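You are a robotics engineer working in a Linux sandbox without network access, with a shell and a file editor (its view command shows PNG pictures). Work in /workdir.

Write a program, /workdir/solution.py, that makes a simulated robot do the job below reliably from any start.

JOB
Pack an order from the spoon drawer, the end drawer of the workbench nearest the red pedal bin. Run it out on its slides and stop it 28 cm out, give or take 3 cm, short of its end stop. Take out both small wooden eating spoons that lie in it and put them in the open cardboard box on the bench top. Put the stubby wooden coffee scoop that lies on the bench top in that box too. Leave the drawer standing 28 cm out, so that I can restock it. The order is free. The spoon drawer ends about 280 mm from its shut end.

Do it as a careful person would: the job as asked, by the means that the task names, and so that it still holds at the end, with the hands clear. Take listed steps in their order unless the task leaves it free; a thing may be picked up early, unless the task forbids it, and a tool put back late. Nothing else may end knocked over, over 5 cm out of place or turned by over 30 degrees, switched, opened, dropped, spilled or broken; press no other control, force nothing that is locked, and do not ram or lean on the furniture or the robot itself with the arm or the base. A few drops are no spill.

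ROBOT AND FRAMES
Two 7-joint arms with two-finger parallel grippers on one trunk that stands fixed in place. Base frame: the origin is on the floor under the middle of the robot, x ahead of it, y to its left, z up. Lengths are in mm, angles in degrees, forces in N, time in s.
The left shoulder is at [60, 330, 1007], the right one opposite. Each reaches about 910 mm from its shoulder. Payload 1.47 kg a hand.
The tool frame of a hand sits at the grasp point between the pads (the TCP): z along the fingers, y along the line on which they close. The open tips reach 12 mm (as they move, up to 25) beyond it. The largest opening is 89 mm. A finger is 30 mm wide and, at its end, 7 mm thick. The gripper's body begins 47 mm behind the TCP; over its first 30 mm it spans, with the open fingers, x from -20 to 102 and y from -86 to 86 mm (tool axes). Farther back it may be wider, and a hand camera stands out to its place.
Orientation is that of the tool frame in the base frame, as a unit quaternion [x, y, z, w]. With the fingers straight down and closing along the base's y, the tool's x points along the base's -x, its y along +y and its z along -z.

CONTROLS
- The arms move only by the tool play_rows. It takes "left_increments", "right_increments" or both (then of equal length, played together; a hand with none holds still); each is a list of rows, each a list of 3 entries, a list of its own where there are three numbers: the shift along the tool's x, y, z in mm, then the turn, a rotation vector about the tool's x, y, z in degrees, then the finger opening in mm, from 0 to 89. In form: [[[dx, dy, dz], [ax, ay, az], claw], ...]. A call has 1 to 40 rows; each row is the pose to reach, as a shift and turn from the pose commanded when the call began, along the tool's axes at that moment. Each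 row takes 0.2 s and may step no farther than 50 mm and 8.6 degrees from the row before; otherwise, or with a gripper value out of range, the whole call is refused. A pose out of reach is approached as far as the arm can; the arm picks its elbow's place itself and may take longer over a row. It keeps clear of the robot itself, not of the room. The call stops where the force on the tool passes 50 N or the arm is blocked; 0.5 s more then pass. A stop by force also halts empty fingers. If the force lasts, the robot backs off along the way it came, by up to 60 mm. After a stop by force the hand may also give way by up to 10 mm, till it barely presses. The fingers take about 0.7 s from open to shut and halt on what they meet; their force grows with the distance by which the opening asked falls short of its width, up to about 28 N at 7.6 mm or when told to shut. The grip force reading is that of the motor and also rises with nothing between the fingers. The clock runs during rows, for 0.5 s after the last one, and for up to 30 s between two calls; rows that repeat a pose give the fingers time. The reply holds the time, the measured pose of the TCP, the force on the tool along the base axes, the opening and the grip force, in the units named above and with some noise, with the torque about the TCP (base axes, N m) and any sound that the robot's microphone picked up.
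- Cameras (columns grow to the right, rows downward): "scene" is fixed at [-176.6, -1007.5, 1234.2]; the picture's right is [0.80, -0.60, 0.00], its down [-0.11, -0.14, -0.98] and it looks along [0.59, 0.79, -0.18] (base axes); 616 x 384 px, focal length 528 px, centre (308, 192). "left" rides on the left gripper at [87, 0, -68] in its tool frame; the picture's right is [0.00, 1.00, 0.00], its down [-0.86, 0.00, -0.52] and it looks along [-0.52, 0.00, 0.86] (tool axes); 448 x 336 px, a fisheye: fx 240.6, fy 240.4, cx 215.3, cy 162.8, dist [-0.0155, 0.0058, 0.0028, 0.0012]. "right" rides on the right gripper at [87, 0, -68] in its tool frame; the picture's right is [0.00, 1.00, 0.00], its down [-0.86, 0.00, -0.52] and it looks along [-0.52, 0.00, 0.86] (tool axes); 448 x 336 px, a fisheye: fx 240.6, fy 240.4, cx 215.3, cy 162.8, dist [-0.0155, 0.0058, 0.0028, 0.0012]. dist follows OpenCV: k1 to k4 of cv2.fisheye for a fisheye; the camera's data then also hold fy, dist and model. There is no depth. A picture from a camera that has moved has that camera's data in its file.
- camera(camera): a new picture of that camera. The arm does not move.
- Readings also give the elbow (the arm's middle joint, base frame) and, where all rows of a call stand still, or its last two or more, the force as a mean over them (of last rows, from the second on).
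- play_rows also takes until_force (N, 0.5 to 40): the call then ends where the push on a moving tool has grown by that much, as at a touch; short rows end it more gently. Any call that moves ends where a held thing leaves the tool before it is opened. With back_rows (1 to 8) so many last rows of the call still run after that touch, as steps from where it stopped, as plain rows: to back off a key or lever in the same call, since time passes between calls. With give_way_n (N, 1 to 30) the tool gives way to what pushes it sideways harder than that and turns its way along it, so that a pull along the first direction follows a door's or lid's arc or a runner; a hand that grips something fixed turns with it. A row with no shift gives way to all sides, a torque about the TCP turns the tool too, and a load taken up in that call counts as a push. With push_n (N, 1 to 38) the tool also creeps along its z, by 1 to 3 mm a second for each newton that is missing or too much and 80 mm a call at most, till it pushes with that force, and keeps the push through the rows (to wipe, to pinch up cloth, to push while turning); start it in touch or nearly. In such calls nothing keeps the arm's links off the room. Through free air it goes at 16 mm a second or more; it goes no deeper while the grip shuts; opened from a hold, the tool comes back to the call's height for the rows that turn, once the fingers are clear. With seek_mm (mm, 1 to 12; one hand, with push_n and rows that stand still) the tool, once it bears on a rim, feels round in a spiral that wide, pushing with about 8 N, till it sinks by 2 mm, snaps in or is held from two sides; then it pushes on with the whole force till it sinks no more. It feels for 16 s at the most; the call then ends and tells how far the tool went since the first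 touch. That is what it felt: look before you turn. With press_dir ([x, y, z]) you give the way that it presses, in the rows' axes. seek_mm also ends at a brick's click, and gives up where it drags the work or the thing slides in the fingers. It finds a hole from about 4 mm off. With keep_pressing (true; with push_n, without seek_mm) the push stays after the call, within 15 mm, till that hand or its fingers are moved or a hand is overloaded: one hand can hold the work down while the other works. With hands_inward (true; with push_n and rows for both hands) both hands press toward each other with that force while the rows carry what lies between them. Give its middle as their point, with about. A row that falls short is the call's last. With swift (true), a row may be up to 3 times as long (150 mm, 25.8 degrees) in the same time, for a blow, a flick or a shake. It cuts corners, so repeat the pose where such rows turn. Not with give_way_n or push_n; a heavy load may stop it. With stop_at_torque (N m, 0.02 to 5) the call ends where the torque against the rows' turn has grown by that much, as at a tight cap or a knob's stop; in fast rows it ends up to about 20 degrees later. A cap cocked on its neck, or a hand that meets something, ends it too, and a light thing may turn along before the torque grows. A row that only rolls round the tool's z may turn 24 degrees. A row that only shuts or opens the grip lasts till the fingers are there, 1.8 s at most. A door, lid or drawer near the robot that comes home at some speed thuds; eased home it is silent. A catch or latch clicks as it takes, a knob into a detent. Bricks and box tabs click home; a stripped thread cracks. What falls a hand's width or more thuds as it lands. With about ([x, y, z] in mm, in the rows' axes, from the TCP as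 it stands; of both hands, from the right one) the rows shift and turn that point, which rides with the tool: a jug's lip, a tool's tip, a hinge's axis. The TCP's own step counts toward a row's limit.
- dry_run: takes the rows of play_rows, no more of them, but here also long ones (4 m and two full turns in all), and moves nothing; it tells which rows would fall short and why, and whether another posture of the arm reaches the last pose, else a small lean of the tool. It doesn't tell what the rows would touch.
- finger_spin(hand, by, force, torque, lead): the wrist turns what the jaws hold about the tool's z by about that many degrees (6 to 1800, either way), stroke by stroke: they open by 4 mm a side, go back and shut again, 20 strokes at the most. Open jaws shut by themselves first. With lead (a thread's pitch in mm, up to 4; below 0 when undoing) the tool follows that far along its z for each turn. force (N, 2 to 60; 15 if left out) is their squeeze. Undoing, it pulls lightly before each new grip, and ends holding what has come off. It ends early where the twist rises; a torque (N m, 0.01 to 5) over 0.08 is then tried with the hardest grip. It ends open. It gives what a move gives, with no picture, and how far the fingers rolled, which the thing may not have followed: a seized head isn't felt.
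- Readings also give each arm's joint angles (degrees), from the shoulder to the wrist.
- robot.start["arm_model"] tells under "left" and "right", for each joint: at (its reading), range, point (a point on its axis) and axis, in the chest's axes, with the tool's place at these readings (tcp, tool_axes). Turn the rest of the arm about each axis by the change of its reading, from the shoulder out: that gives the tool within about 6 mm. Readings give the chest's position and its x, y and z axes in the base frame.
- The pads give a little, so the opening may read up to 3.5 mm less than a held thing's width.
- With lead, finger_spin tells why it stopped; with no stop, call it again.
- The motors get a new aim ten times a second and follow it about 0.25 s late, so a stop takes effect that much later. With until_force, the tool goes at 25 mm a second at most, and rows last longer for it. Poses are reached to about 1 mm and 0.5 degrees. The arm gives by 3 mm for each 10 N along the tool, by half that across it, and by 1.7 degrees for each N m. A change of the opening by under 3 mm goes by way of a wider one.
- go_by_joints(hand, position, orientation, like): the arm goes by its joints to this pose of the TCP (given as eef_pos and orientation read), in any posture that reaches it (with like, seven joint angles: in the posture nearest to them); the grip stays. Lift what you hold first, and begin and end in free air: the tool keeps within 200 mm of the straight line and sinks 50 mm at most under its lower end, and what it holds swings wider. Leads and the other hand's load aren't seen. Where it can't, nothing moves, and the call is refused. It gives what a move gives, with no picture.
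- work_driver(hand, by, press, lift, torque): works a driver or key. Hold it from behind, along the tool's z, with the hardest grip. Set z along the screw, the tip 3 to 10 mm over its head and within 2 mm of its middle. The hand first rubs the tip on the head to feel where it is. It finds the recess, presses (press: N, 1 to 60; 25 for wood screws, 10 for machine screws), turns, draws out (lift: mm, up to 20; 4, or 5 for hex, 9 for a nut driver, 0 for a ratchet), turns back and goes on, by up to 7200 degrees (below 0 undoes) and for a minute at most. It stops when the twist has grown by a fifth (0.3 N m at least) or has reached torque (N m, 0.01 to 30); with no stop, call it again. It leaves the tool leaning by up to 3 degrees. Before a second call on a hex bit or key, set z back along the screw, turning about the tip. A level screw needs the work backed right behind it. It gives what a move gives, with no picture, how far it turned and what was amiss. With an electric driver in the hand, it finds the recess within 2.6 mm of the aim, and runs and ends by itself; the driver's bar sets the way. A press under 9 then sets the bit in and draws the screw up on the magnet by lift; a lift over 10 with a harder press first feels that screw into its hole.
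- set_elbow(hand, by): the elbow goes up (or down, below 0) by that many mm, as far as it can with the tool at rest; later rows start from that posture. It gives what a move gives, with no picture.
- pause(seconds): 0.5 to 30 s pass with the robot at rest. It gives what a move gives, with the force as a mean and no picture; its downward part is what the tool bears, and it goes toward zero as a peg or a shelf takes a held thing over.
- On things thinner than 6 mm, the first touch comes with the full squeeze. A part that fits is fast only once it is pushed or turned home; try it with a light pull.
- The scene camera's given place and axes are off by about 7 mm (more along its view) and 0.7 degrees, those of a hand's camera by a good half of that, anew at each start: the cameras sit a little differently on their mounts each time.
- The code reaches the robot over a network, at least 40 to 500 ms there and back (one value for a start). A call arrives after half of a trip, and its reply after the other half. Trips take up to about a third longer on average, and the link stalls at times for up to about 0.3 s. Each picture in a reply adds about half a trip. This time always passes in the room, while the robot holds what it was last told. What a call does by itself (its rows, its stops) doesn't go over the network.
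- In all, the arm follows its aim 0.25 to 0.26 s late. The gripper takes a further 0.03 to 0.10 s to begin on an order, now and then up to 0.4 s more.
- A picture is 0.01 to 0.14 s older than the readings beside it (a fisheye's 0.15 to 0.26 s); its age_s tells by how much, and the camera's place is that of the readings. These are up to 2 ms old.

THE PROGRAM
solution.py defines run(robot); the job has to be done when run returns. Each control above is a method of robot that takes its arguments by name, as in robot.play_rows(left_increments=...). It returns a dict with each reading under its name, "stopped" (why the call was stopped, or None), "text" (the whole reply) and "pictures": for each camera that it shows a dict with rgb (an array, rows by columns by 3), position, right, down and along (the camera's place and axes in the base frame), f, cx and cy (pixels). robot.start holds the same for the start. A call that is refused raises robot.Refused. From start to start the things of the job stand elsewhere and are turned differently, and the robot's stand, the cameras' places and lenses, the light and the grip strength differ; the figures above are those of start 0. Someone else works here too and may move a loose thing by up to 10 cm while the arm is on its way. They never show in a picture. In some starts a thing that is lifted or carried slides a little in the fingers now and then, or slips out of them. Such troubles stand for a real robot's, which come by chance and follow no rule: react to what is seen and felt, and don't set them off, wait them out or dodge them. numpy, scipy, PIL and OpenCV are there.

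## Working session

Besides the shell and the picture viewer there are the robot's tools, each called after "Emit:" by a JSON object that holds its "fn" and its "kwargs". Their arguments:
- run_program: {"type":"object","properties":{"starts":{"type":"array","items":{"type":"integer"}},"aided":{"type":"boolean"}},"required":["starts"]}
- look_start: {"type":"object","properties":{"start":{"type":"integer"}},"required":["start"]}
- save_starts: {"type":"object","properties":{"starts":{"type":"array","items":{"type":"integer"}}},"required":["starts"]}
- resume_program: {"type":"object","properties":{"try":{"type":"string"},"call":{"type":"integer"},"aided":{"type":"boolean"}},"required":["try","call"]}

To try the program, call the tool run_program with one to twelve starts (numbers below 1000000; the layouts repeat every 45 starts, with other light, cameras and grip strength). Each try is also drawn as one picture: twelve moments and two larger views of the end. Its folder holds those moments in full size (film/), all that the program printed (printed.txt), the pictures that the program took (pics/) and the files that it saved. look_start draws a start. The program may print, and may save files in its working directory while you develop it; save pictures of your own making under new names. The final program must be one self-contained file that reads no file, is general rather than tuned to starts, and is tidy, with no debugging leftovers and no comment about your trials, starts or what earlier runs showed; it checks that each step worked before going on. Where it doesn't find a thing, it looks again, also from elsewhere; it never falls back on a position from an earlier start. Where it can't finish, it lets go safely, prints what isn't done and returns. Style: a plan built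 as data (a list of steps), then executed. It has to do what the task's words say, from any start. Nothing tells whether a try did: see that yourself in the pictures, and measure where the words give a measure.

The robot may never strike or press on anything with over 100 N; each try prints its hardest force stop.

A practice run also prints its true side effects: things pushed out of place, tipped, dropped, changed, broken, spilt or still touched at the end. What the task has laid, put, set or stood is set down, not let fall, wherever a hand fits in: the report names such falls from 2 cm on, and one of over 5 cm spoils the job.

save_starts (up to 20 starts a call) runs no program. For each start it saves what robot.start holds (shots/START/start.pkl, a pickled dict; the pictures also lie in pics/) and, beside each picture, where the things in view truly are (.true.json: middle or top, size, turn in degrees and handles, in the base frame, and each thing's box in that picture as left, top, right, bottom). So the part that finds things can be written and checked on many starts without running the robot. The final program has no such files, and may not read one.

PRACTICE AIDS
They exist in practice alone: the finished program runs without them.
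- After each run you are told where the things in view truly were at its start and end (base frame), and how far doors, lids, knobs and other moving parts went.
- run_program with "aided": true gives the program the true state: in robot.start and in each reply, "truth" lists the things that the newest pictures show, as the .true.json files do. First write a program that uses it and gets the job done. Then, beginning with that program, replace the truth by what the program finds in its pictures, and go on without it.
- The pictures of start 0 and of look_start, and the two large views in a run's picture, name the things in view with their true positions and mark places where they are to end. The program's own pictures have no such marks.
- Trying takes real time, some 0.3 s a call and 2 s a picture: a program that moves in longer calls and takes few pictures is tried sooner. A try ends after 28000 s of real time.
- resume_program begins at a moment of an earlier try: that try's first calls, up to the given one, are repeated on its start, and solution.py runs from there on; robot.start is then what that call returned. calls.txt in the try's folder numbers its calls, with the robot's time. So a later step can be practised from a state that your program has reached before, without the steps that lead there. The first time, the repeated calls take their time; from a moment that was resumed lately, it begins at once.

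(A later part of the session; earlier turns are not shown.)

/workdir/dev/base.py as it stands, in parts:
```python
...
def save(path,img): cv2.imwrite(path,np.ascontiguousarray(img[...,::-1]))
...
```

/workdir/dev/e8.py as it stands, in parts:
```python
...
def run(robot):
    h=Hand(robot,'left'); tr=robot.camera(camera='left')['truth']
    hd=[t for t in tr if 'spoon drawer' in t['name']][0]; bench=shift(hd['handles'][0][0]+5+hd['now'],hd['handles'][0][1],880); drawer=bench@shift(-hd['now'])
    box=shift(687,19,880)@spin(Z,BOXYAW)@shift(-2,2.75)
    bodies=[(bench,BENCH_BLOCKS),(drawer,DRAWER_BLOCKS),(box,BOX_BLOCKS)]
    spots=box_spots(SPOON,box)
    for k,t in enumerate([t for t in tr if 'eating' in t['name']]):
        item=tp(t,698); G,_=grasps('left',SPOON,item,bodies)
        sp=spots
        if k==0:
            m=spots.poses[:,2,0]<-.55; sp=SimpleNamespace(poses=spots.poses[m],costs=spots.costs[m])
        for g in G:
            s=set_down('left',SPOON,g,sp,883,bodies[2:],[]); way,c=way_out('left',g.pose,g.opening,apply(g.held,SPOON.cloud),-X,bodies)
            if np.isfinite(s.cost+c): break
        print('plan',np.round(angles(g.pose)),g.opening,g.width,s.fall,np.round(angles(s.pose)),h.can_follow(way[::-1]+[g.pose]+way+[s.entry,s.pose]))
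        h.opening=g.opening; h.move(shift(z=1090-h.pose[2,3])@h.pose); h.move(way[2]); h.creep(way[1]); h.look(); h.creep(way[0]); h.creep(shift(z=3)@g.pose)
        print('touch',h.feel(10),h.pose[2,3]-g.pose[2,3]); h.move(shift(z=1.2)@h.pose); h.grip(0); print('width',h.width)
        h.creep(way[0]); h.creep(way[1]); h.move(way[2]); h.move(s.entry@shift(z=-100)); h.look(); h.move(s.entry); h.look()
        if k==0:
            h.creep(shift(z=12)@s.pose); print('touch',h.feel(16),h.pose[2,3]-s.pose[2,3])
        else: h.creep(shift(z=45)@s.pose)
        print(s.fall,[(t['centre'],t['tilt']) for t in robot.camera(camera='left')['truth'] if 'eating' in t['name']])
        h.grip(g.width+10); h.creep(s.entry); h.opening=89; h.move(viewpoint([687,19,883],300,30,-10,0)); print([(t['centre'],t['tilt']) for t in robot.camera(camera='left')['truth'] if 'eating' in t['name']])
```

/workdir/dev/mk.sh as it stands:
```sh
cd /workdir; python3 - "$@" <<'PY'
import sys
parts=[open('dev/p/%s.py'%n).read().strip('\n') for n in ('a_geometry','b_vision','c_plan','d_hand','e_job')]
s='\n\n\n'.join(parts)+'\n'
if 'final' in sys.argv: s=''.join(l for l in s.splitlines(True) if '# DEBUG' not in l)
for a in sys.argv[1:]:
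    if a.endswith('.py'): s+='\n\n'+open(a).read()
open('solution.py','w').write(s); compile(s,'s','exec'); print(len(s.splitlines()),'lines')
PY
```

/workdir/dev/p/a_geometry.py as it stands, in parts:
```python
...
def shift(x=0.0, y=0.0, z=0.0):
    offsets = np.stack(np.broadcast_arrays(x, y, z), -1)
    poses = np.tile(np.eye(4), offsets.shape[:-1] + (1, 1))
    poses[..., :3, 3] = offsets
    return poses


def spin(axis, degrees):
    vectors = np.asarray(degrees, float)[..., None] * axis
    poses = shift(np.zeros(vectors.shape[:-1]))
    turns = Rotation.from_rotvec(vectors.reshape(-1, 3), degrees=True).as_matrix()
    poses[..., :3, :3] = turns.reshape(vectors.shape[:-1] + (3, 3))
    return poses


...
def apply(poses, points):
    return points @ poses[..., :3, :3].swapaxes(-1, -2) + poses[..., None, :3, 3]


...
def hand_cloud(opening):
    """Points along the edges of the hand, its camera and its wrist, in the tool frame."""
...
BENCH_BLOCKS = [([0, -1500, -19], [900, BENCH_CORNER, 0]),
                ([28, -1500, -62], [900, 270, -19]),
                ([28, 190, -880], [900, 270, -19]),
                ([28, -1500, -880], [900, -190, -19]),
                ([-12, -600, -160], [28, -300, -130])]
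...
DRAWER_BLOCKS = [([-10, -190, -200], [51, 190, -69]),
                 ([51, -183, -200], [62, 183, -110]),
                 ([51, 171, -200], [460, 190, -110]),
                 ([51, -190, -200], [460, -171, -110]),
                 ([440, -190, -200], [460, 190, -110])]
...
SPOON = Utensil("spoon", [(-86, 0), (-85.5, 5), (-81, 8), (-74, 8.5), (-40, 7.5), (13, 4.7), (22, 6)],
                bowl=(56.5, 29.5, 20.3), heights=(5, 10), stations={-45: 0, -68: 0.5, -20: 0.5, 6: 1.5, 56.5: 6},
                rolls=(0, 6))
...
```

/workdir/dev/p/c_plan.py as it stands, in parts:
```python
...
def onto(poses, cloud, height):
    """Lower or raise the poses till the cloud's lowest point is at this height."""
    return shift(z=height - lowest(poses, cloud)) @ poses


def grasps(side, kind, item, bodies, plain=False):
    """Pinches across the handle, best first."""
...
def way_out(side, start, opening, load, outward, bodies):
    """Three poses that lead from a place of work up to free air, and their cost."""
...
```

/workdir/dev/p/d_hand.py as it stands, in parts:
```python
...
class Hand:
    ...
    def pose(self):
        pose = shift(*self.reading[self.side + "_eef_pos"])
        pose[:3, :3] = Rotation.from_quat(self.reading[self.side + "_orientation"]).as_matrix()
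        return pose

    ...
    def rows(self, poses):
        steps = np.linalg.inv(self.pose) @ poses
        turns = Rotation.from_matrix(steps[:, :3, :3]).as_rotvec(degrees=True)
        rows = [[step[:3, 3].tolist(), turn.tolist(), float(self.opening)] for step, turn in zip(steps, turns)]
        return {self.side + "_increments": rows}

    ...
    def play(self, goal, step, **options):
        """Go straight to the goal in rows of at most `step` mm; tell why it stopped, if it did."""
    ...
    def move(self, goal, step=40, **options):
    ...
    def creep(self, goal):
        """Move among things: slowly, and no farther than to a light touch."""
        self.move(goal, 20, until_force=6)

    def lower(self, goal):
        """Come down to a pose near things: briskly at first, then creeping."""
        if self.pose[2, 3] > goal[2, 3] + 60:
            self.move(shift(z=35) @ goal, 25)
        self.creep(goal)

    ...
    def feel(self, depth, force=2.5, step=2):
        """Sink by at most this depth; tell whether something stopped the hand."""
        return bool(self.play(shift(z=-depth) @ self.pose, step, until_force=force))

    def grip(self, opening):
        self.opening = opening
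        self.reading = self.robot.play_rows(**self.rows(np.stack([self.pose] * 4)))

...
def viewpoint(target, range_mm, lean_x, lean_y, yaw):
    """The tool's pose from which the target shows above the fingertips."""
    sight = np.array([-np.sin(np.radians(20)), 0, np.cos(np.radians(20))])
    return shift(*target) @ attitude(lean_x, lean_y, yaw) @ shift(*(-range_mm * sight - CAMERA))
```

Emit:
{"fn": "run_program", "kwargs": {"starts": [9,10], "aided": true}}

```text
start 9: the program ran to its end; ended at 572 s after 264 calls; force stops 0; side effects: eating was dropped, not set down; finished eating spoon was let fall 13 cm into its place; picture: runs/019_start9/film.png
truly, at the start (base frame, mm): spoon drawer middle [766.0, 48.0, 723.0], slid to 0.0 (shut 0.0, open 330.0); order box middle [695.0, -90.0, 925.0], turned -21.0 degrees; finished coffee scoop middle [738.0, 236.0, 890.0], turned 141.0 degrees
truly, at the end (base frame, mm): spoon drawer middle [486.0, 48.0, 723.0], slid to 279.3 (shut 0.0, open 330.0); finished eating spoon middle [611.0, -81.0, 934.0], turned 13.0 degrees; order box middle [691.0, -92.0, 925.0], turned -20.0 degrees
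truly, parts that move: spoon drawer slides from 0 (shut) to 330 (open) mm: 0 at the start, 0 to 279.4 on the way, 279.3 at the end; scoop drawer slides from 0 (shut) to 330 (open) mm: 0 at the start, 0 to 0 on the way, 0 at the end
out.
   spoon [array([ -11., -106., -182.]), array([ -13.,   75., -182.])] ('left', 'carry', 3, array([28., 10., 20.]), (np.float64(-68.0), True, 5, array([ 26.,   5., -53.])))
   close [(np.float64(0.98), np.float64(0.9))]
   floor True 0.1
   width 17.7 16.6
pack the first spoon, attempt 1: the left hand did not arrive (stopped in row 12 (left hand): the held thing left the tool; the commanded pose is now the measured one)
   spoon [array([ -11., -106., -182.]), array([-105.,   79., -182.])] ('right', 'carry', 4, array([ 12.,  -9., 143.]), (np.float64(-68.0), True, 13, array([  0.,   0., 159.])))
   close []
pack the first spoon, attempt 2: the spoon is not where it was seen
   spoon [array([ -10., -106., -182.]), array([-105.,   79., -182.])] ('left', 'carry', 4, array([ 32., -24., -37.]), (np.float64(-68.0), True, 5, array([ 26.,   5., -53.])))
   close [(np.float64(0.96), np.float64(0.4)), (np.float64(0.96), np.float64(0.4))]
   floor True 0.5
   width 17.5 16.6
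   box seen False 0.0
   laid False -2.9 5 17.0
   box spoon [np.float64(1.0), np.float64(1.0)]
   cannot follow right carry
   cannot follow left carry
   spoon [array([-105.,   79., -182.])] ('right', 'carry', 7, array([12., 11., 23.]), (np.float64(-45.0), True, 14, array([ -0.,  -0., -36.])))
   close [(np.float64(0.94), np.float64(1.5))]
   floor True -0.8
   width 15.8 15.3
pack the second spoon, attempt 1: the right hand did not arrive (stopped in row 15 (right hand): the held thing left the tool; the commanded pose is now the measured one)
   spoon [array([  36., -175.,    0.])] ('right', 'carry', 8, array([37., 31., 39.]), (np.float64(-68.0), True, 13, array([ 10.,  -7., -35.])))
   close []
pack the second spoon, attempt 2: the spoon is not where it was seen
   box spoon [np.float64(0.98), np.float64(0.92)]
   scoop [array([169., 187.,   0.])] ('left', 'carry', 4, array([  4.,   5., -39.]), (np.int64(-22), True, 6, array([ 17., -19., -67.])))
   close [(np.float64(0.9), np.float64(0.6))]
   floor True -1.7
   width 0.0 15.6
pack the coffee scoop, attempt 1: the fingers missed the scoop
   scoop [array([ 71., 191.,   0.])] ('left', 'carry', 2, array([-13.,   8., -32.]), (np.int64(-36), True, 7, array([  15.,  -19., -141.])))
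   close [(np.float64(0.9), np.float64(1.0))]
   floor True -0.7
   width 22.2 18.2
   box seen True 3.3
   laid True 4.0 7 21.6
   box scoop [np.float64(0.95), np.float64(0.72), np.float64(0.61), np.float64(0.6)]
The drawer stands 279 mm out.
The order is packed.

start 10: the program ran to its end; ended at 946 s after 462 calls; force stops 0; side effects: none; picture: runs/019_start10/film.png
truly, at the start (base frame, mm): spoon drawer middle [766.0, 48.0, 723.0], slid to 0.0 (shut 0.0, open 330.0); order box middle [687.0, 19.0, 925.0], turned 88.0 degrees; finished coffee scoop middle [756.0, 262.0, 890.0], turned 93.0 degrees
truly, at the end (base frame, mm): spoon drawer middle [487.0, 48.0, 723.0], slid to 278.8 (shut 0.0, open 330.0); finished eating spoon middle [383.0, 82.0, 704.0], turned -87.0 degrees; order box middle [687.0, 19.0, 925.0], turned 88.0 degrees
truly, parts that move: spoon drawer slides from 0 (shut) to 330 (open) mm: 0 at the start, 0 to 279.2 on the way, 278.8 at the end; scoop drawer slides from 0 (shut) to 330 (open) mm: 0 at the start, 0 to 0 on the way, 0 at the end
on the row's line, as far along as the tool got)
   spoon [array([-190.,   36., -182.])] ('left', 'nudge', -11, array([-30., -19.,  93.]), False)
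   close [(np.float64(0.89), np.float64(2.7))]
pack the second spoon, attempt 1: the left hand did not arrive (stopped in row 2 (left hand): the force on the tool changed by as much as was asked; the commanded pose now lies on the row's line, as far along as the tool got)
   spoon [array([-189.,   35., -182.])] ('left', 'nudge', -1, array([-30., -19., -87.]), False)
   close [(np.float64(0.98), np.float64(1.0))]
pack the second spoon, attempt 2: the left hand did not arrive (stopped in row 2 (left hand): the force on the tool changed by as much as was asked; the commanded pose now lies on the row's line, as far along as the tool got)
   spoon [array([-189.,   35., -182.])] ('left', 'nudge', -1, array([-30., -20.,  93.]), False)
   close [(np.float64(0.9), np.float64(2.5))]
pack the second spoon, attempt 3: the left hand did not arrive (stopped in row 2 (left hand): the force on the tool changed by as much as was asked; the commanded pose now lies on the row's line, as far along as the tool got)
   spoon [array([-189.,   34., -182.])] ('left', 'nudge', 6, array([-32.,  16.,  93.]), False)
   close [(np.float64(0.97), np.float64(1.1))]
pack the second spoon, attempt 4: the left hand did not arrive (stopped in row 2 (left hand): the force on the tool changed by as much as was asked; the commanded pose now lies on the row's line, as far along as the tool got)
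   spoon [array([-187.,   34., -182.])] ('left', 'nudge', -9, array([-25.,  39.,  63.]), False)
   close [(np.float64(0.96), np.float64(0.5))]
   floor True 4.8
pack the second spoon, attempt 5: a finger landed on the spoon
   spoon [array([-188.,   35., -182.])] ('left', 'nudge', 9, array([-30., -20., -87.]), False)
   close [(np.float64(0.98), np.float64(0.9))]
pack the second spoon, attempt 6: the left hand did not arrive (stopped in row 2 (left hand): the force on the tool changed by as much as was asked; the commanded pose now lies on the row's line, as far along as the tool got)
   scoop [array([187., 213.,   0.])] ('left', 'carry', 2, array([  8., -15., -87.]), (np.int64(-36), True, 5, array([ 22., -13., -49.])))
   close [(np.float64(0.97), np.float64(4.8))]
   floor True -1.0
   width 18.4 18.2
   box seen True 2.4
   laid True 3.2 5 18.4
   box scoop [np.float64(0.95)]
The drawer stands 278 mm out.
Not done: pack the first spoon; pack the second spoon
```

```bash
cd /workdir; head -c 3500 runs/019_start10/printed.txt | cut -c1-260; echo; head -5 runs/019_start9/printed.txt; ls runs/019_start9 runs/019_start9/pics | head -80 | tr '\n' ' '
```

```text
   slid 279.2 None [1.9, -4.2, 2.9] [ 45.  -0. -90.]
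The drawer stands 278 mm out.
   spoon [array([ -81., -110., -182.]), array([ -16.,   55., -182.])] ('right', 'carry', 3, array([23., 19., 39.]), (np.float64(-68.0), True, 5, array([ 15.,  22., 120.])))
   close [(np.float64(0.97), np.float64(1.3))]
   floor True 0.4
   width 17.2 16.6
   box seen True 1.9
   laid True 16.7 5 0.0
pack the first spoon, attempt 1: the spoon slipped out
   spoon [array([ -81., -110., -182.])] ('left', 'carry', 13, array([  29.,    9., -162.]), (np.float64(-68.0), False, 1, array([  0.,  36., -90.])))
   close [(np.float64(0.96), np.float64(4.1)), (np.float64(0.9), np.float64(12.4))]
   floor True 0.3
   width 17.4 16.6
   laid True 1.7 1 15.9
   spoon [array([-105.,   12., -182.])] ('left', 'carry', 2, array([  2., -30., -86.]), (np.float64(-45.0), True, 6, array([  14.,  -23., -125.])))
   close [(np.float64(0.96), np.float64(0.8))]
   floor True 0.0
   width 0.0 15.3
pack the first spoon, attempt 2: the fingers missed the spoon
   spoon [array([-190.,   36., -182.])] ('left', 'nudge', -11, array([-32.,  16., -87.]), False)
   close [(np.float64(0.95), np.float64(1.1))]
pack the first spoon, attempt 3: the left hand did not arrive (stopped in row 2 (left hand): the force on the tool changed by as much as was asked; the commanded pose now lies on the row's line, as far along as the tool got)
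   spoon [array([-190.,   36., -182.])] ('left', 'nudge', -11, array([-32.,  16.,  93.]), False)
   close [(np.float64(0.97), np.float64(1.8))]
pack the first spoon, attempt 4: the left hand did not arrive (stopped in row 2 (left hand): the force on the tool changed by as much as was asked; the commanded pose now lies on the row's line, as far along as the tool got)
   spoon [array([-190.,   36., -182.])] ('left', 'nudge', -10, array([-30., -20., -87.]), False)
   close [(np.float64(0.97), np.float64(1.0))]
pack the first spoon, attempt 5: the left hand did not arrive (stopped in row 1 (left hand): the force on the tool changed by as much as was asked; the commanded pose now lies on the row's line, as far along as the tool got)
   spoon [array([-190.,   36., -182.])] ('left', 'nudge', -1, array([-32.,  16., -87.]), False)
   close [(np.float64(0.95), np.float64(0.5))]
pack the first spoon, attempt 6: the left hand did not arrive (stopped in row 2 (left hand): the force on the tool changed by as much as was asked; the commanded pose now lies on the row's line, as far along as the tool got)
   spoon [array([-190.,   36., -182.])] ('left', 'nudge', -11, array([-30., -19.,  93.]), False)
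   close [(np.float64(0.89), np.float64(2.7))]
pack the second spoon, attempt 1: the left hand did not arrive (stopped in row 2 (left hand): the force on the tool changed by as much as was asked; the commanded pose now lies on the row's line, as far along as the tool got)
   spoon [array([-189.,   35., -182.])] ('left', 'nudge', -1, array([-30., -19., -87.]), False)
   close [(np.float64(0.98), np.float64(1.0))]
pack the second spoon, attempt 2: the left hand did not arrive (stopped in row 2 (left hand): the force on the tool changed by as much as was asked; the commanded pose now lies on the row's line, as far along as the tool got)
   spoon [array([-189.,   35., -182.])] ('left', 'nudge', -1, array([-30., -20.,  93.]), False)
   close [(np.float64(0.9), np.float64(2.5))]
pack the second spoon, attempt 3: the left hand did not arrive (stopped in row 2 (left hand): the force on the tool 

   slid 279.1 None [2.8, -1.1, 1.5] [ 45.  -0. -90.]
The drawer stands 279 mm out.
   spoon [array([ -11., -106., -182.]), array([ -13.,   75., -182.])] ('left', 'carry', 3, array([28., 10., 20.]), (np.float64(-68.0), True, 5, array([ 26.,   5., -53.])))
   close [(np.float64(0.98), np.float64(0.9))]
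   floor True 0.1
runs/019_start9: calls.txt film film.png pics printed.txt solution.py  runs/019_start9/pics: 000_left.json 000_left.png 000_right.json 000_right.png 000_scene.json 000_scene.png 007_left.json 007_left.png 011_left.json 011_left.png 015_left.json 015_left.png 019_left.json 019_left.png 023_left.json 023_left.png 029_left.json 029_left.png 046_left.json 046_left.png 049_left.json 049_left.png 057_left.json 057_left.png 077_left.json 077_left.png 083_right.json 083_right.png 087_right.json 087_right.png 090_right.json 090_right.png 094_right.json 094_right.png 101_right.json 101_right.png 110_left.json 110_left.png 117_left.json 117_left.png 130_left.json 130_left.png 134_left.json 134_left.png 144_left.json 144_left.png 147_left.json 147_left.png 151_left.json 151_left.png 154_left.json 154_left.png 158_left.json 158_left.png 171_right.json 171_right.png 190_left.json 190_left.png 193_left.json 193_left.png 197_left.json 197_left.png 200_left.json 200_left.png 206_left.json 206_left.png 209_left.json 209_left.png 215_right.json 215_right.png 223_left.json 
```

View /workdir/runs/019_start9/film.png

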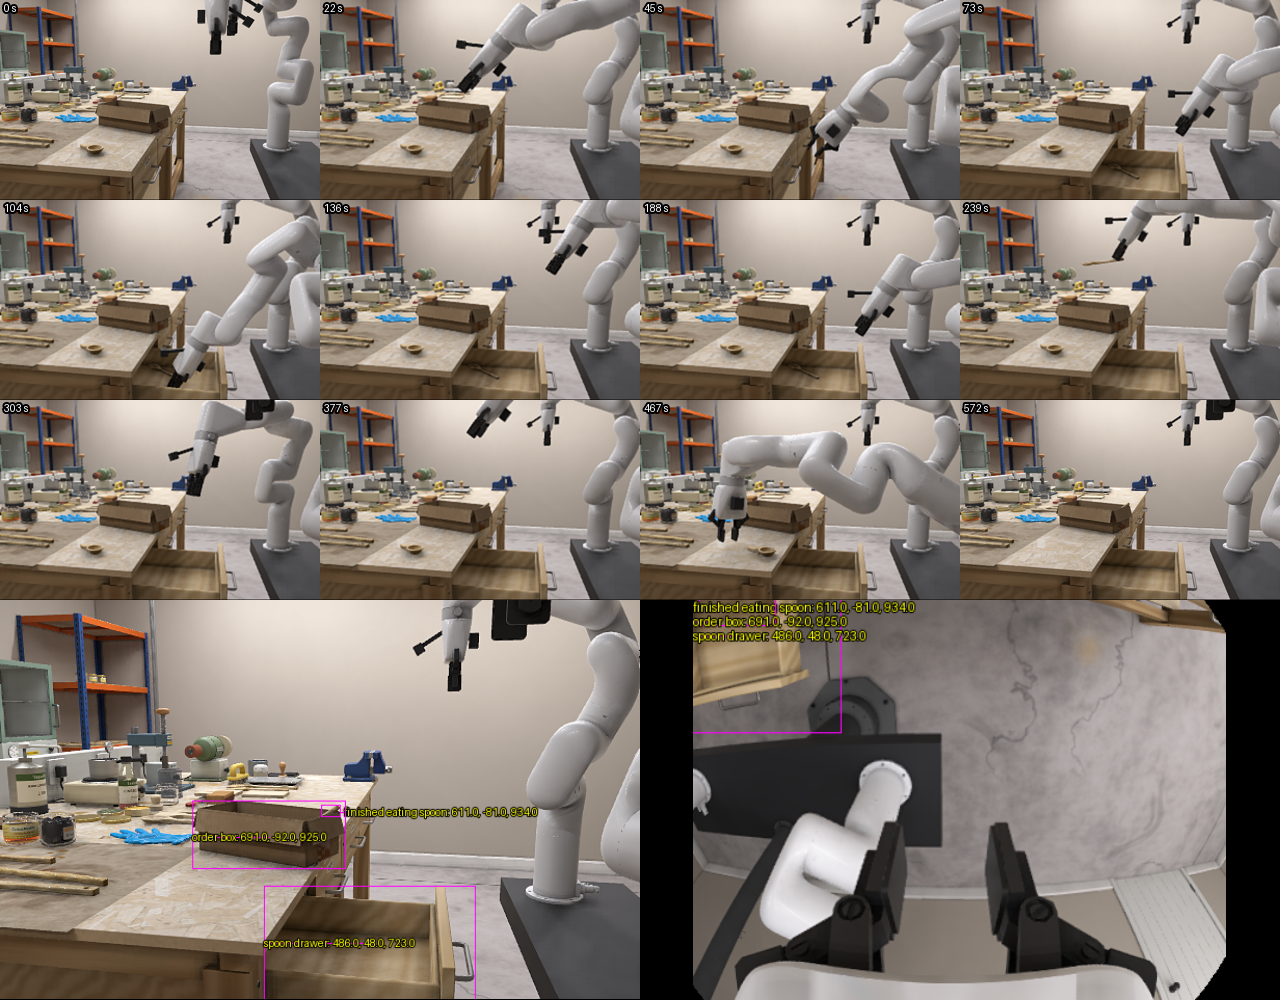

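```bash
cd /workdir; ls -l --time-style=full-iso runs/019_start9/{solution.py,printed.txt} runs/019_start10/{solution.py,printed.txt} | cut -c30-; sed -n '55,70p;168,182p' runs/019_start9/calls.txt | awk '{printf "%s %s %s | ", $1,$2,$4}'; echo; ls runs/019_start10/pics | grep png | head -30 | tr '\n' ' '; python3 - <<'EOF'
from PIL import Image
fs=['019_start9/pics/057_left','019_start9/pics/101_right','019_start9/pics/130_left','019_start9/pics/134_left','019_start9/pics/171_right','019_start9/pics/215_right']
W=Image.new('RGB',(448*3,336*2))
for i,f in enumerate(fs): W.paste(Image.open('/workdir/runs/'+f+'.png'),(i%3*448,i//3*336))
W.save('/workdir/pics/t.png')
EOF
```

```text
4 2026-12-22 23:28:15.912966446 +0000 runs/019_start10/printed.txt
7 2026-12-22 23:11:24.073185327 +0000 runs/019_start10/solution.py
8 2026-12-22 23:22:09.393175205 +0000 runs/019_start9/printed.txt
7 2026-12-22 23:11:23.515151173 +0000 runs/019_start9/solution.py
55 122.7 go_by_joints | 56 123.0 dry_run | 57 128.4 play_rows | 58 128.7 camera | 59 135.5 play_rows | 60 137.5 go_by_joints | 61 137.8 dry_run | 62 141.4 play_rows | 63 141.8 camera | 64 142.2 dry_run | 65 146.7 play_rows | 66 147.0 camera | 67 147.4 dry_run | 68 151.8 play_rows | 69 152.2 camera | 70 152.7 dry_run | 168 376.8 play_rows | 169 377.1 camera | 170 379.7 dry_run | 171 382.3 play_rows | 172 382.6 camera | 173 385.4 dry_run | 174 387.6 go_by_joints | 175 387.9 dry_run | 176 392.3 play_rows | 177 394.5 play_rows | 178 394.8 camera | 179 396.7 play_rows | 180 398.6 play_rows | 181 401.0 go_by_joints | 182 402.0 go_by_joints | 
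000_left.png 000_right.png 000_scene.png 006_left.png 010_left.png 014_left.png 017_left.png 021_left.png 027_left.png 042_left.png 045_left.png 052_right.png 055_right.png 059_right.png 062_right.png 070_right.png 085_right.png 101_left.png 105_left.png 108_left.png 111_left.png 122_left.png 144_left.png 147_left.png 150_left.png 153_left.png 160_left.png 177_left.png 180_left.png 184_left.png 
```

View /workdir/pics/t.png

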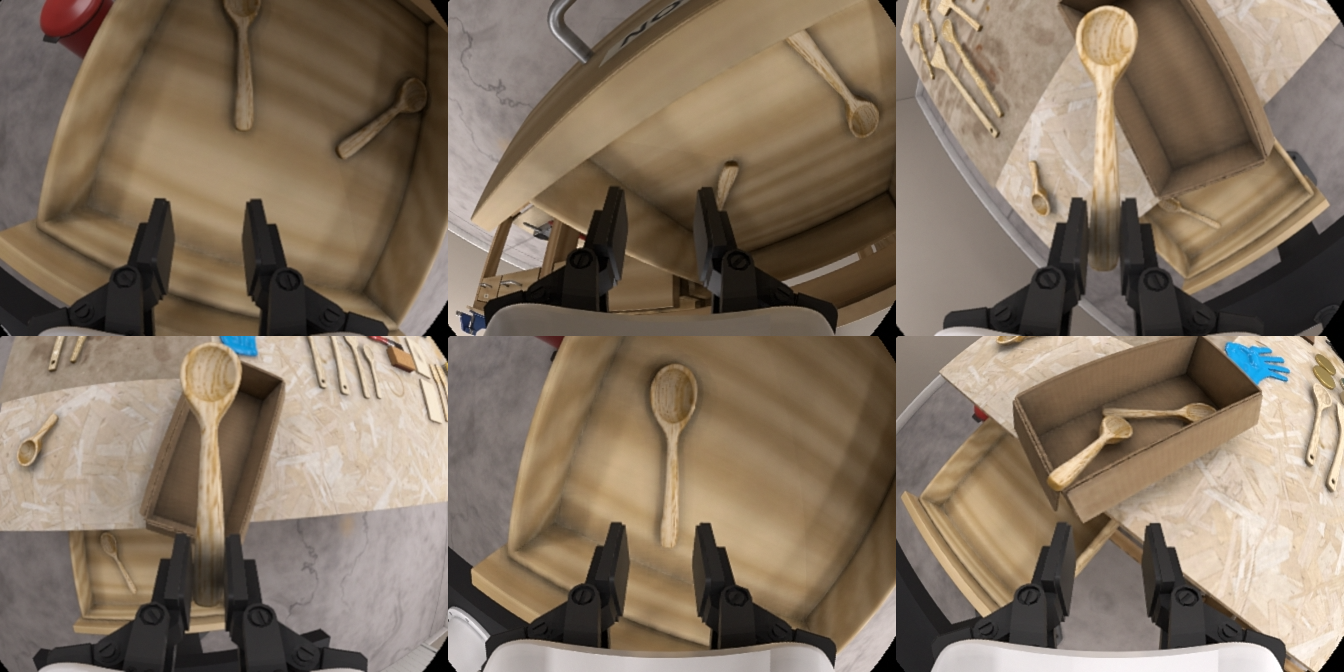

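```bash
cd /workdir; cat > dev/e9.py <<'EOF'
def tp(t,z): return shift(t['centre'][0],t['centre'][1],z)@spin(Z,t['yaw'])
def run(robot):
    h=Hand(robot,'left'); tr=robot.camera(camera='left')['truth']
    hd=[t for t in tr if 'spoon drawer' in t['name']][0]; bench=shift(hd['handles'][0][0]+5+hd['now'],hd['handles'][0][1],880); drawer=bench@shift(-hd['now'])
    bodies=[(bench,BENCH_BLOCKS),(drawer,DRAWER_BLOCKS)]
    def spoon(near):
        T=[t for t in robot.camera(camera='left')['truth'] if 'eating' in t['name']]
        return min(T,key=lambda t:np.linalg.norm(np.array(t['centre'][:2])-near[:2])) if T else None
    def inhand():
        t=spoon(h.pose[:3,3]); 
        return t and (np.round(apply(np.linalg.inv(h.pose),np.array([t['centre']]))[0]).tolist(),t['tilt'],h.width)
    t=spoon(np.array([553,103])); home=bench@shift(-90,40,-182)@spin(Z,0)
    for st,pitch,roll,delta in [(-45,0,0,20),(-68,30,0,20),(-45,30,6,20),(-45,30,0,-15),(-45,48,0,35),(-68,0,0,35),(56.5,0,0,0),(6,15,0,-20)]:
        item=tp(t,698); G=grasps('left',SPOON,item,bodies)
        def par(g):
            R=np.linalg.inv(g.held)[:3,:3]; return np.degrees(np.arcsin(R[0,2])),np.degrees(np.arcsin(R[2,1]))
        g=min(G,key=lambda g:abs(g.station-st)+abs(par(g)[0]-pitch)+abs(abs(par(g)[1])-roll)+g.cost/20+20*(g.held[0,0]<0))
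        way,c=way_out('left',g.pose,g.opening,apply(g.held,SPOON.cloud),-X,bodies)
        h.opening=g.opening; h.move(way[1]); h.move(way[0],20); h.creep(shift(z=3)@g.pose); h.feel(10); h.move(shift(z=1.2)@h.pose); h.grip(0)
        print('grasp',g.station,np.round(par(g)),round(g.width,1),inhand())
        try:
            h.move(way[0],10); h.move(way[1],20); up=shift(z=70)@home@np.linalg.inv(g.held); h.move(up); print('  lifted',inhand())
            P=[shift(*(s*20*a))@up for a in (X,Y,Z) for s in (1,0,-1,0,1,0,-1,0)]
            h.reading=robot.play_rows(**h.rows(np.stack(P))); print('  shaken',h.reading['stopped'],inhand())
            p=home@shift(g.station)@spin(Y,delta)@shift(-g.station)@np.linalg.inv(g.held); p=onto(p,hand_cloud(g.width),698+3)
            h.move(shift(z=70)@p); r=h.play(p,5,until_force=7); print('  pivoted',delta,r and r[:70],round(h.pose[2,3]-p[2,3],1),h.reading['left_ft_force'],inhand())
        except Mishap as m: print('  ',m)
        h.grip(g.width+14); h.opening=50; h.move(viewpoint(home[:3,3],260,25,0,0)); t=spoon(home[:3,3])
EOF
sh dev/mk.sh dev/e9.py
```

```text
1337 lines
```

Emit:
{"fn": "resume_program", "kwargs": {"try": "009_start10", "call": 42, "aided": true}}

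```text
start 10: the program crashed; ended at 99 s after 5 calls; force stops 1, the hardest at 74 N; side effects: none; picture: runs/020_start10/film.png
truly, at the start (base frame, mm): spoon drawer middle [766.0, 48.0, 723.0], slid to 0.0 (shut 0.0, open 330.0); order box middle [687.0, 19.0, 925.0], turned 88.0 degrees; finished coffee scoop middle [756.0, 262.0, 890.0], turned 93.0 degrees
truly, at the end (base frame, mm): spoon drawer middle [486.0, 48.0, 723.0], slid to 279.5 (shut 0.0, open 330.0); finished eating spoon middle [488.0, -62.0, 704.0], turned -162.0 degrees; order box middle [687.0, 19.0, 925.0], turned 88.0 degrees; finished eating spoon middle [553.0, 103.0, 704.0], turned 39.0 degrees; finished coffee scoop middle [756.0, 262.0, 890.0], turned 93.0 degrees
truly, parts that move: spoon drawer slides from 0 (shut) to 330 (open) mm: 0 at the start, 0 to 279.5 on the way, 279.5 at the end
Traceback (most recent call last):
  File "solution.py", line 1328, in run
    h.opening=g.opening; h.move(way[1]); h.move(way[0],20); h.creep(shift(z=3)@g.pose); h.feel(10); h.move(shift(z=1.2)@h.pose); h.grip(0)
                                         ~~~~~~^^^^^^^^^^^
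  File "solution.py", line 813, in move
    raise Mishap(f"the {self.side} hand did not arrive ({stopped or 'out of reach'})")
<run_path>.Mishap: the left hand did not arrive (stopped in row 4 (left hand): the force on the tool passed its limit at 74 N (the readings are from after the stop); the commanded pose is now the measured one)
```

```bash
cd /workdir; sed -i 's/h.opening=g.opening; h.move(way\[1\]);/h.opening=g.opening; h.move(shift(z=1070-h.pose[2,3])@h.pose); h.move(way[2]); h.lower(way[1]);/; s/h.grip(g.width+14); h.opening=50; h.move(viewpoint(home\[:3,3\],260,25,0,0))/h.grip(g.width+14); h.play(shift(z=120)@h.pose,25); h.opening=50; h.move(viewpoint(home[:3,3],360,25,0,0))/' dev/e9.py; sh dev/mk.sh dev/e9.py
```

```text
1337 lines
```

Emit:
{"fn": "resume_program", "kwargs": {"try": "009_start10", "call": 42, "aided": true}}

```text
start 10: the program crashed; ended at 105 s after 6 calls; force stops 0; side effects: none; picture: runs/021_start10/film.png
truly, at the start (base frame, mm): spoon drawer middle [766.0, 48.0, 723.0], slid to 0.0 (shut 0.0, open 330.0); order box middle [687.0, 19.0, 925.0], turned 88.0 degrees; finished coffee scoop middle [756.0, 262.0, 890.0], turned 93.0 degrees
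truly, at the end (base frame, mm): spoon drawer middle [486.0, 48.0, 723.0], slid to 279.5 (shut 0.0, open 330.0); finished eating spoon middle [488.0, -62.0, 704.0], turned -162.0 degrees; order box middle [687.0, 19.0, 925.0], turned 88.0 degrees; finished eating spoon middle [553.0, 103.0, 704.0], turned 39.0 degrees; finished coffee scoop middle [756.0, 262.0, 890.0], turned 93.0 degrees
truly, parts that move: spoon drawer slides from 0 (shut) to 330 (open) mm: 0 at the start, 0 to 279.5 on the way, 279.5 at the end
Traceback (most recent call last):
  File "solution.py", line 1328, in run
    h.opening=g.opening; h.move(shift(z=1070-h.pose[2,3])@h.pose); h.move(way[2]); h.lower(way[1]); h.move(way[0],20); h.creep(shift(z=3)@g.pose); h.feel(10); h.move(shift(z=1.2)@h.pose); h.grip(0)
                                                                                   ~~~~~~~^^^^^^^^
  File "solution.py", line 823, in lower
    self.creep(goal)
    ~~~~~~~~~~^^^^^^
  File "solution.py", line 817, in creep
    self.move(goal, 20, until_force=6)
    ~~~~~~~~~^^^^^^^^^^^^^^^^^^^^^^^^^
  File "solution.py", line 813, in move
    raise Mishap(f"the {self.side} hand did not arrive ({stopped or 'out of reach'})")
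<run_path>.Mishap: the left hand did not arrive (stopped in row 3 (left hand): the force on the tool changed by as much as was asked; the commanded pose now lies on the row's line, as far along as the tool got)
```

View /workdir/runs/021_start10/film.png

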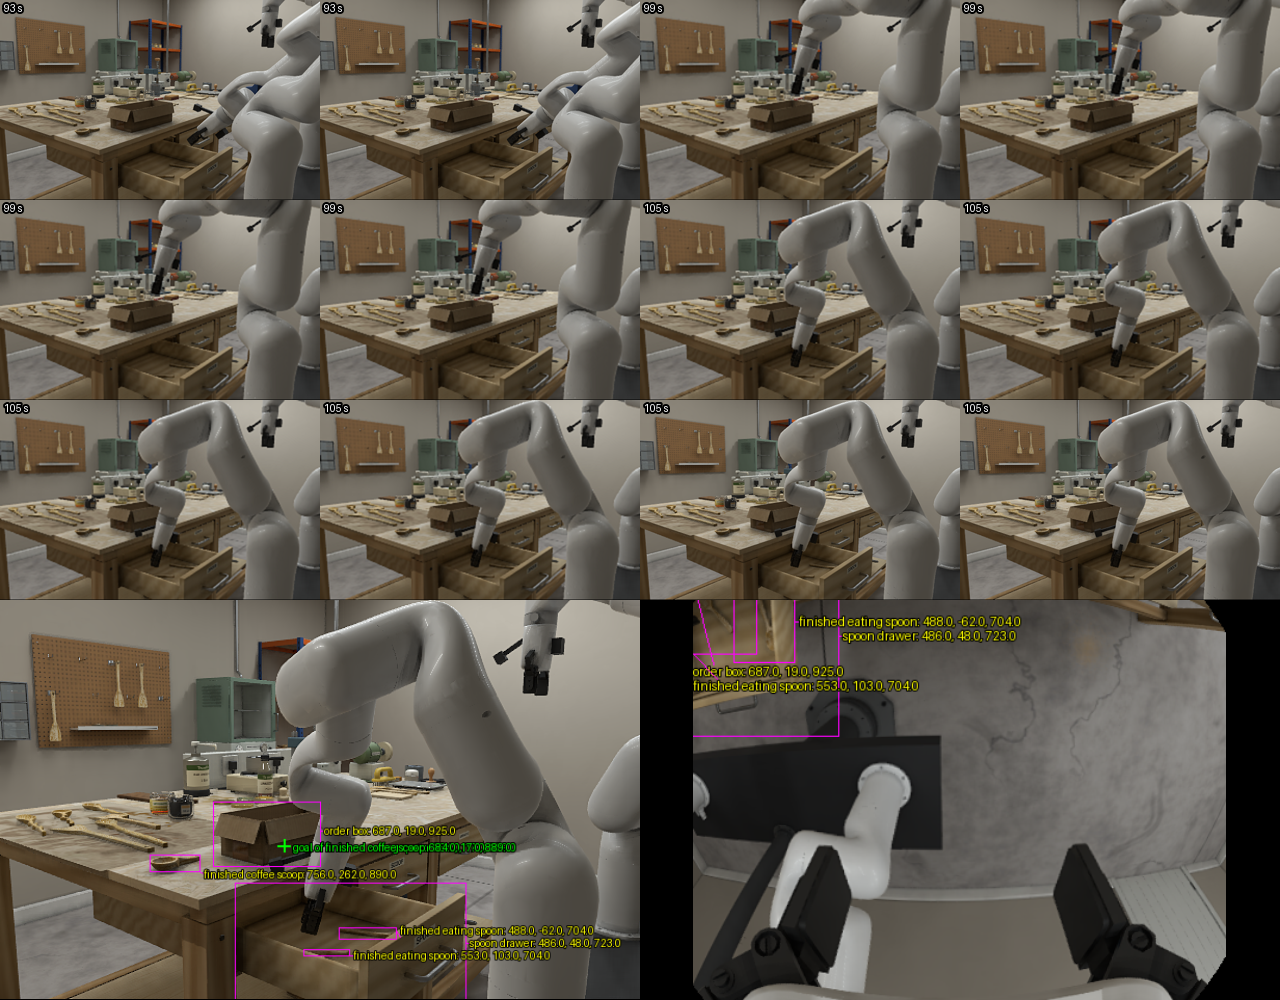

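```bash
cd /workdir; python3 - <<'EOF'
s=open('dev/e9.py').read()
s=s.replace("g=min(G,key=","G=sorted(G,key=").replace("        way,c=way_out('left',g.pose,g.opening,apply(g.held,SPOON.cloud),-X,bodies)\n","        for g in G:\n            way,c=way_out('left',g.pose,g.opening,apply(g.held,SPOON.cloud),-X,bodies)\n            if np.isfinite(c): break\n        print(c)\n")
s=s.replace("home=bench@shift(-90,40,-182)@spin(Z,0)","home=bench@shift(-115,45,-182)@spin(Z,75)")
s=s.replace("h.move(way[1],20); up=","h.move(way[1],20); h.move(way[2]); up=").replace("h.move(up);","h.move(shift(z=280)@up); h.lower(up);")
open('dev/e9.py','w').write(s)
EOF
sh dev/mk.sh dev/e9.py
```

```text
1340 lines
```

Emit:
{"fn": "resume_program", "kwargs": {"try": "009_start10", "call": 42, "aided": true}}

```text
start 10: the program ran to its end; ended at 503 s after 190 calls; force stops 0; side effects: eating was dropped, not set down; finished eating spoon was let fall 9 cm into its place; picture: runs/022_start10/film.png
truly, at the start (base frame, mm): spoon drawer middle [766.0, 48.0, 723.0], slid to 0.0 (shut 0.0, open 330.0); order box middle [687.0, 19.0, 925.0], turned 88.0 degrees; finished coffee scoop middle [756.0, 262.0, 890.0], turned 93.0 degrees
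truly, at the end (base frame, mm): spoon drawer middle [486.0, 48.0, 723.0], slid to 279.4 (shut 0.0, open 330.0); finished eating spoon middle [488.0, -62.0, 704.0], turned -162.0 degrees; order box middle [687.0, 19.0, 925.0], turned 88.0 degrees; finished eating spoon middle [450.0, 93.0, 703.0], turned 76.0 degrees; finished coffee scoop middle [756.0, 262.0, 890.0], turned 93.0 degrees
truly, parts that move: spoon drawer slides from 0 (shut) to 330 (open) mm: 0 at the start, 0 to 279.5 on the way, 279.4 at the end
1.1120576953243775
grasp -45.0 [0. 0.] 15.3 ([-44.0, 0.0, 21.0], 1, 16.4)
   the left hand did not arrive (stopped in row 5 (left hand): the held thing left the tool; the commanded pose is now the measured one)
0.0
grasp -68.0 [15.  0.] 16.6 ([55.0, 3.0, 39.0], 178, 17.1)
  lifted ([54.0, 4.0, 39.0], 178, 17.1)
  shaken None ([55.0, 4.0, 39.0], 178, 17.1)
  pivoted 20 None -1.3 [0.1, -0.1, 0.9] ([57.0, 3.0, 14.0], 165, 16.4)
0.0
grasp -45.0 [30.  5.] 15.3 ([25.0, -1.0, 45.0], 178, 15.6)
  lifted ([26.0, -0.0, 46.0], 178, 15.6)
  shaken None ([26.0, -1.0, 45.0], 178, 15.6)
  pivoted 20 None 0.3 [0.8, -0.4, 1.6] ([31.0, 2.0, 32.0], 179, 15.6)
0.0
grasp -45.0 [30.  0.] 15.3 ([28.0, 2.0, 45.0], 178, 15.7)
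  lifted ([28.0, 2.0, 44.0], 179, 15.7)
  shaken None ([28.0, 2.0, 44.0], 178, 15.7)
  pivoted -15 stopped in row 17 (left hand): the force on the tool changed by as muc -0.0 [-0.3, 1.0, 1.1] ([20.0, 1.0, 54.0], 177, 15.7)
0.0
grasp -45.0 [48.  0.] 15.3 ([18.0, 1.0, 56.0], 178, 15.6)
  lifted ([18.0, 1.0, 55.0], 178, 15.6)
  shaken None ([18.0, 1.0, 54.0], 178, 15.6)
  pivoted 35 None 1.3 [-0.7, -1.1, 2.5] ([32.0, 1.0, 32.0], 174, 15.6)
0.0
grasp -68.0 [-0.  0.] 16.6 ([68.0, 3.0, 20.0], 178, 16.9)
  lifted ([69.0, 4.0, 20.0], 178, 16.6)
  shaken None ([69.0, 4.0, 19.0], 178, 16.6)
  pivoted 35 None -0.5 [0.7, -1.3, 0.0] ([58.0, 4.0, -18.0], 168, 16.5)
0.0
grasp 56.5 [0. 0.] 40.6 ([-57.0, -1.0, 19.0], 178, 40.5)
  lifted ([-56.0, -2.0, 19.0], 179, 40.5)
  shaken None ([-56.0, -1.0, 19.0], 178, 40.5)
  pivoted 0 None -0.6 [-1.0, 0.5, 0.6] ([-56.0, -2.0, 19.0], 178, 40.5)
0.0
grasp 6.0 [15.  0.] 10.1 ([-18.0, 1.0, 22.0], 177, 21.3)
   the left hand did not arrive (stopped in row 4 (left hand): the held thing left the tool; the commanded pose is now the measured one)
```

```bash
cd /workdir; sed -n '43,58p' runs/022_start10/calls.txt | awk '{printf "%s %s %s | ", $1,$2,$4}'; cat > dev/e10.py <<'EOF'
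def run(robot):
    h=Hand(robot,'left'); h.reading=robot.pause(seconds=0.5); h.opening=0
    def inhand():
        T=[t for t in robot.camera(camera='left')['truth'] if 'eating' in t['name']]
        t=min(T,key=lambda t:np.linalg.norm(np.array(t['centre'][:2])-h.pose[:2,3])) if T else None
        return t and (np.round(apply(np.linalg.inv(h.pose),np.array([t['centre']]))[0]).tolist(),t['tilt'],h.width,h.reading['left_grip_force'],h.reading['t'])
    print(h.pose[:3,3],inhand())
    up=shift(-15,0,25)@h.pose; print(h.play(up,10),inhand())
    for k in range(2):
        P=[shift(*(s*14*a))@up for a in (X,Y,Z) for s in (1,-1,1,-1,1,-1,1,0)]
        h.reading=robot.play_rows(**h.rows(np.stack(P))); print('shaken',h.reading['stopped'],inhand())
    for z in (40,80,120,200,300):
        print(z,h.play(shift(-30,0,z)@up,20),inhand())
EOF
sh dev/mk.sh dev/e10.py
```

```text
43 93.2 camera | 44 93.3 camera | 45 96.2 play_rows | 46 103.2 play_rows | 47 106.8 play_rows | 48 109.2 play_rows | 49 112.2 play_rows | 50 113.6 play_rows | 51 115.0 play_rows | 52 116.2 play_rows | 53 118.0 play_rows | 54 118.1 camera | 55 119.6 play_rows | 56 122.6 play_rows | 57 124.1 play_rows | 58 125.9 play_rows | 1322 lines
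```

Emit:
{"fn": "resume_program", "kwargs": {"try": "022_start10", "call": 54, "aided": true}}

```text
start 10: the program ran to its end; ended at 140 s after 18 calls; force stops 0; side effects: none; picture: runs/023_start10/film.png
truly, at the start (base frame, mm): spoon drawer middle [766.0, 48.0, 723.0], slid to 0.0 (shut 0.0, open 330.0); order box middle [687.0, 19.0, 925.0], turned 88.0 degrees; finished coffee scoop middle [756.0, 262.0, 890.0], turned 93.0 degrees
truly, at the end (base frame, mm): spoon drawer middle [486.0, 48.0, 723.0], slid to 279.5 (shut 0.0, open 330.0); finished eating spoon middle [488.0, -62.0, 704.0], turned -162.0 degrees; order box middle [687.0, 19.0, 925.0], turned 88.0 degrees; finished eating spoon middle [532.0, 95.0, 703.0], turned 46.0 degrees; finished coffee scoop middle [756.0, 262.0, 890.0], turned 93.0 degrees
truly, parts that move: spoon drawer slides from 0 (shut) to 330 (open) mm: 0 at the start, 0 to 279.5 on the way, 279.5 at the end
[518.6  75.2 725. ] ([-44.0, 0.0, 21.0], 1, 16.2, 27.7, 119.3)
None ([-44.0, 1.0, 21.0], 1, 16.2, 28.1, 121.5)
shaken stopped in row 7 (left hand): the held thing left the tool; the commanded pose is now the measured one ([-33.0, 3.0, 46.0], 178, 0.2, 22.4, 123.5)
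shaken None ([-33.0, 0.0, 46.0], 178, 0.2, 22.5, 129.0)
40 None ([-59.0, -22.0, 86.0], 178, 0.2, 23.3, 130.9)
80 None ([-58.0, -20.0, 128.0], 178, 0.2, 22.2, 132.9)
120 None ([-58.0, -22.0, 166.0], 178, 0.2, 22.5, 134.6)
200 None ([-57.0, -19.0, 247.0], 178, 0.2, 22.0, 137.2)
300 None ([-58.0, -18.0, 348.0], 178, 0.2, 22.7, 139.9)
```

```bash
cd /workdir; python3 - <<'EOF'
s=open('dev/e10.py').read()
a=s.index("    up=shift")
s=s[:a]+"""    p=h.pose
    for z in (22,60,100,140,180,220,260,300):
        r=h.play(shift(-min(z/3,40),0,z)@p,25); print(z,r,round(h.pose[2,3]-p[2,3]),inhand(),[l for l in h.reading['text'].splitlines() if 'sound' in l or 'hear' in l])
        if r: break
    h.play(shift(z=60)@h.pose,20); robot.pause(seconds=2)
"""
open('dev/e10.py','w').write(s)
EOF
sh dev/mk.sh dev/e10.py
```

```text
1321 lines
```

Emit:
{"fn": "resume_program", "kwargs": {"try": "022_start10", "call": 54, "aided": true}}

```text
start 10: the program ran to its end; ended at 131 s after 12 calls; force stops 0; side effects: eating was dropped, not set down; finished eating spoon was let fall 10 cm into its place; picture: runs/024_start10/film.png
truly, at the start (base frame, mm): spoon drawer middle [766.0, 48.0, 723.0], slid to 0.0 (shut 0.0, open 330.0); order box middle [687.0, 19.0, 925.0], turned 88.0 degrees; finished coffee scoop middle [756.0, 262.0, 890.0], turned 93.0 degrees
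truly, at the end (base frame, mm): spoon drawer middle [486.0, 48.0, 723.0], slid to 279.5 (shut 0.0, open 330.0); finished eating spoon middle [488.0, -62.0, 704.0], turned -162.0 degrees; order box middle [687.0, 19.0, 925.0], turned 88.0 degrees; finished eating spoon middle [524.0, 114.0, 704.0], turned 58.0 degrees; finished coffee scoop middle [756.0, 262.0, 890.0], turned 93.0 degrees
truly, parts that move: spoon drawer slides from 0 (shut) to 330 (open) mm: 0 at the start, 0 to 279.5 on the way, 279.5 at the end
[518.8  75.2 724.9] ([-44.0, 0.0, 21.0], 1, 16.5, 28.2, 119.3)
22 None 21 ([-44.0, 1.0, 20.0], 1, 16.5, 27.1, 120.8) []
60 None 59 ([-44.0, 0.0, 21.0], 1, 16.5, 27.9, 122.6) []
100 None 102 ([-44.0, 0.0, 21.0], 1, 16.5, 27.7, 124.4) []
140 stopped in row 3 (left hand): the held thing left the tool; the commanded pose is now the measured one 121 ([-57.0, 6.0, 142.0], 0, 0.0, 23.3, 125.7) []
```

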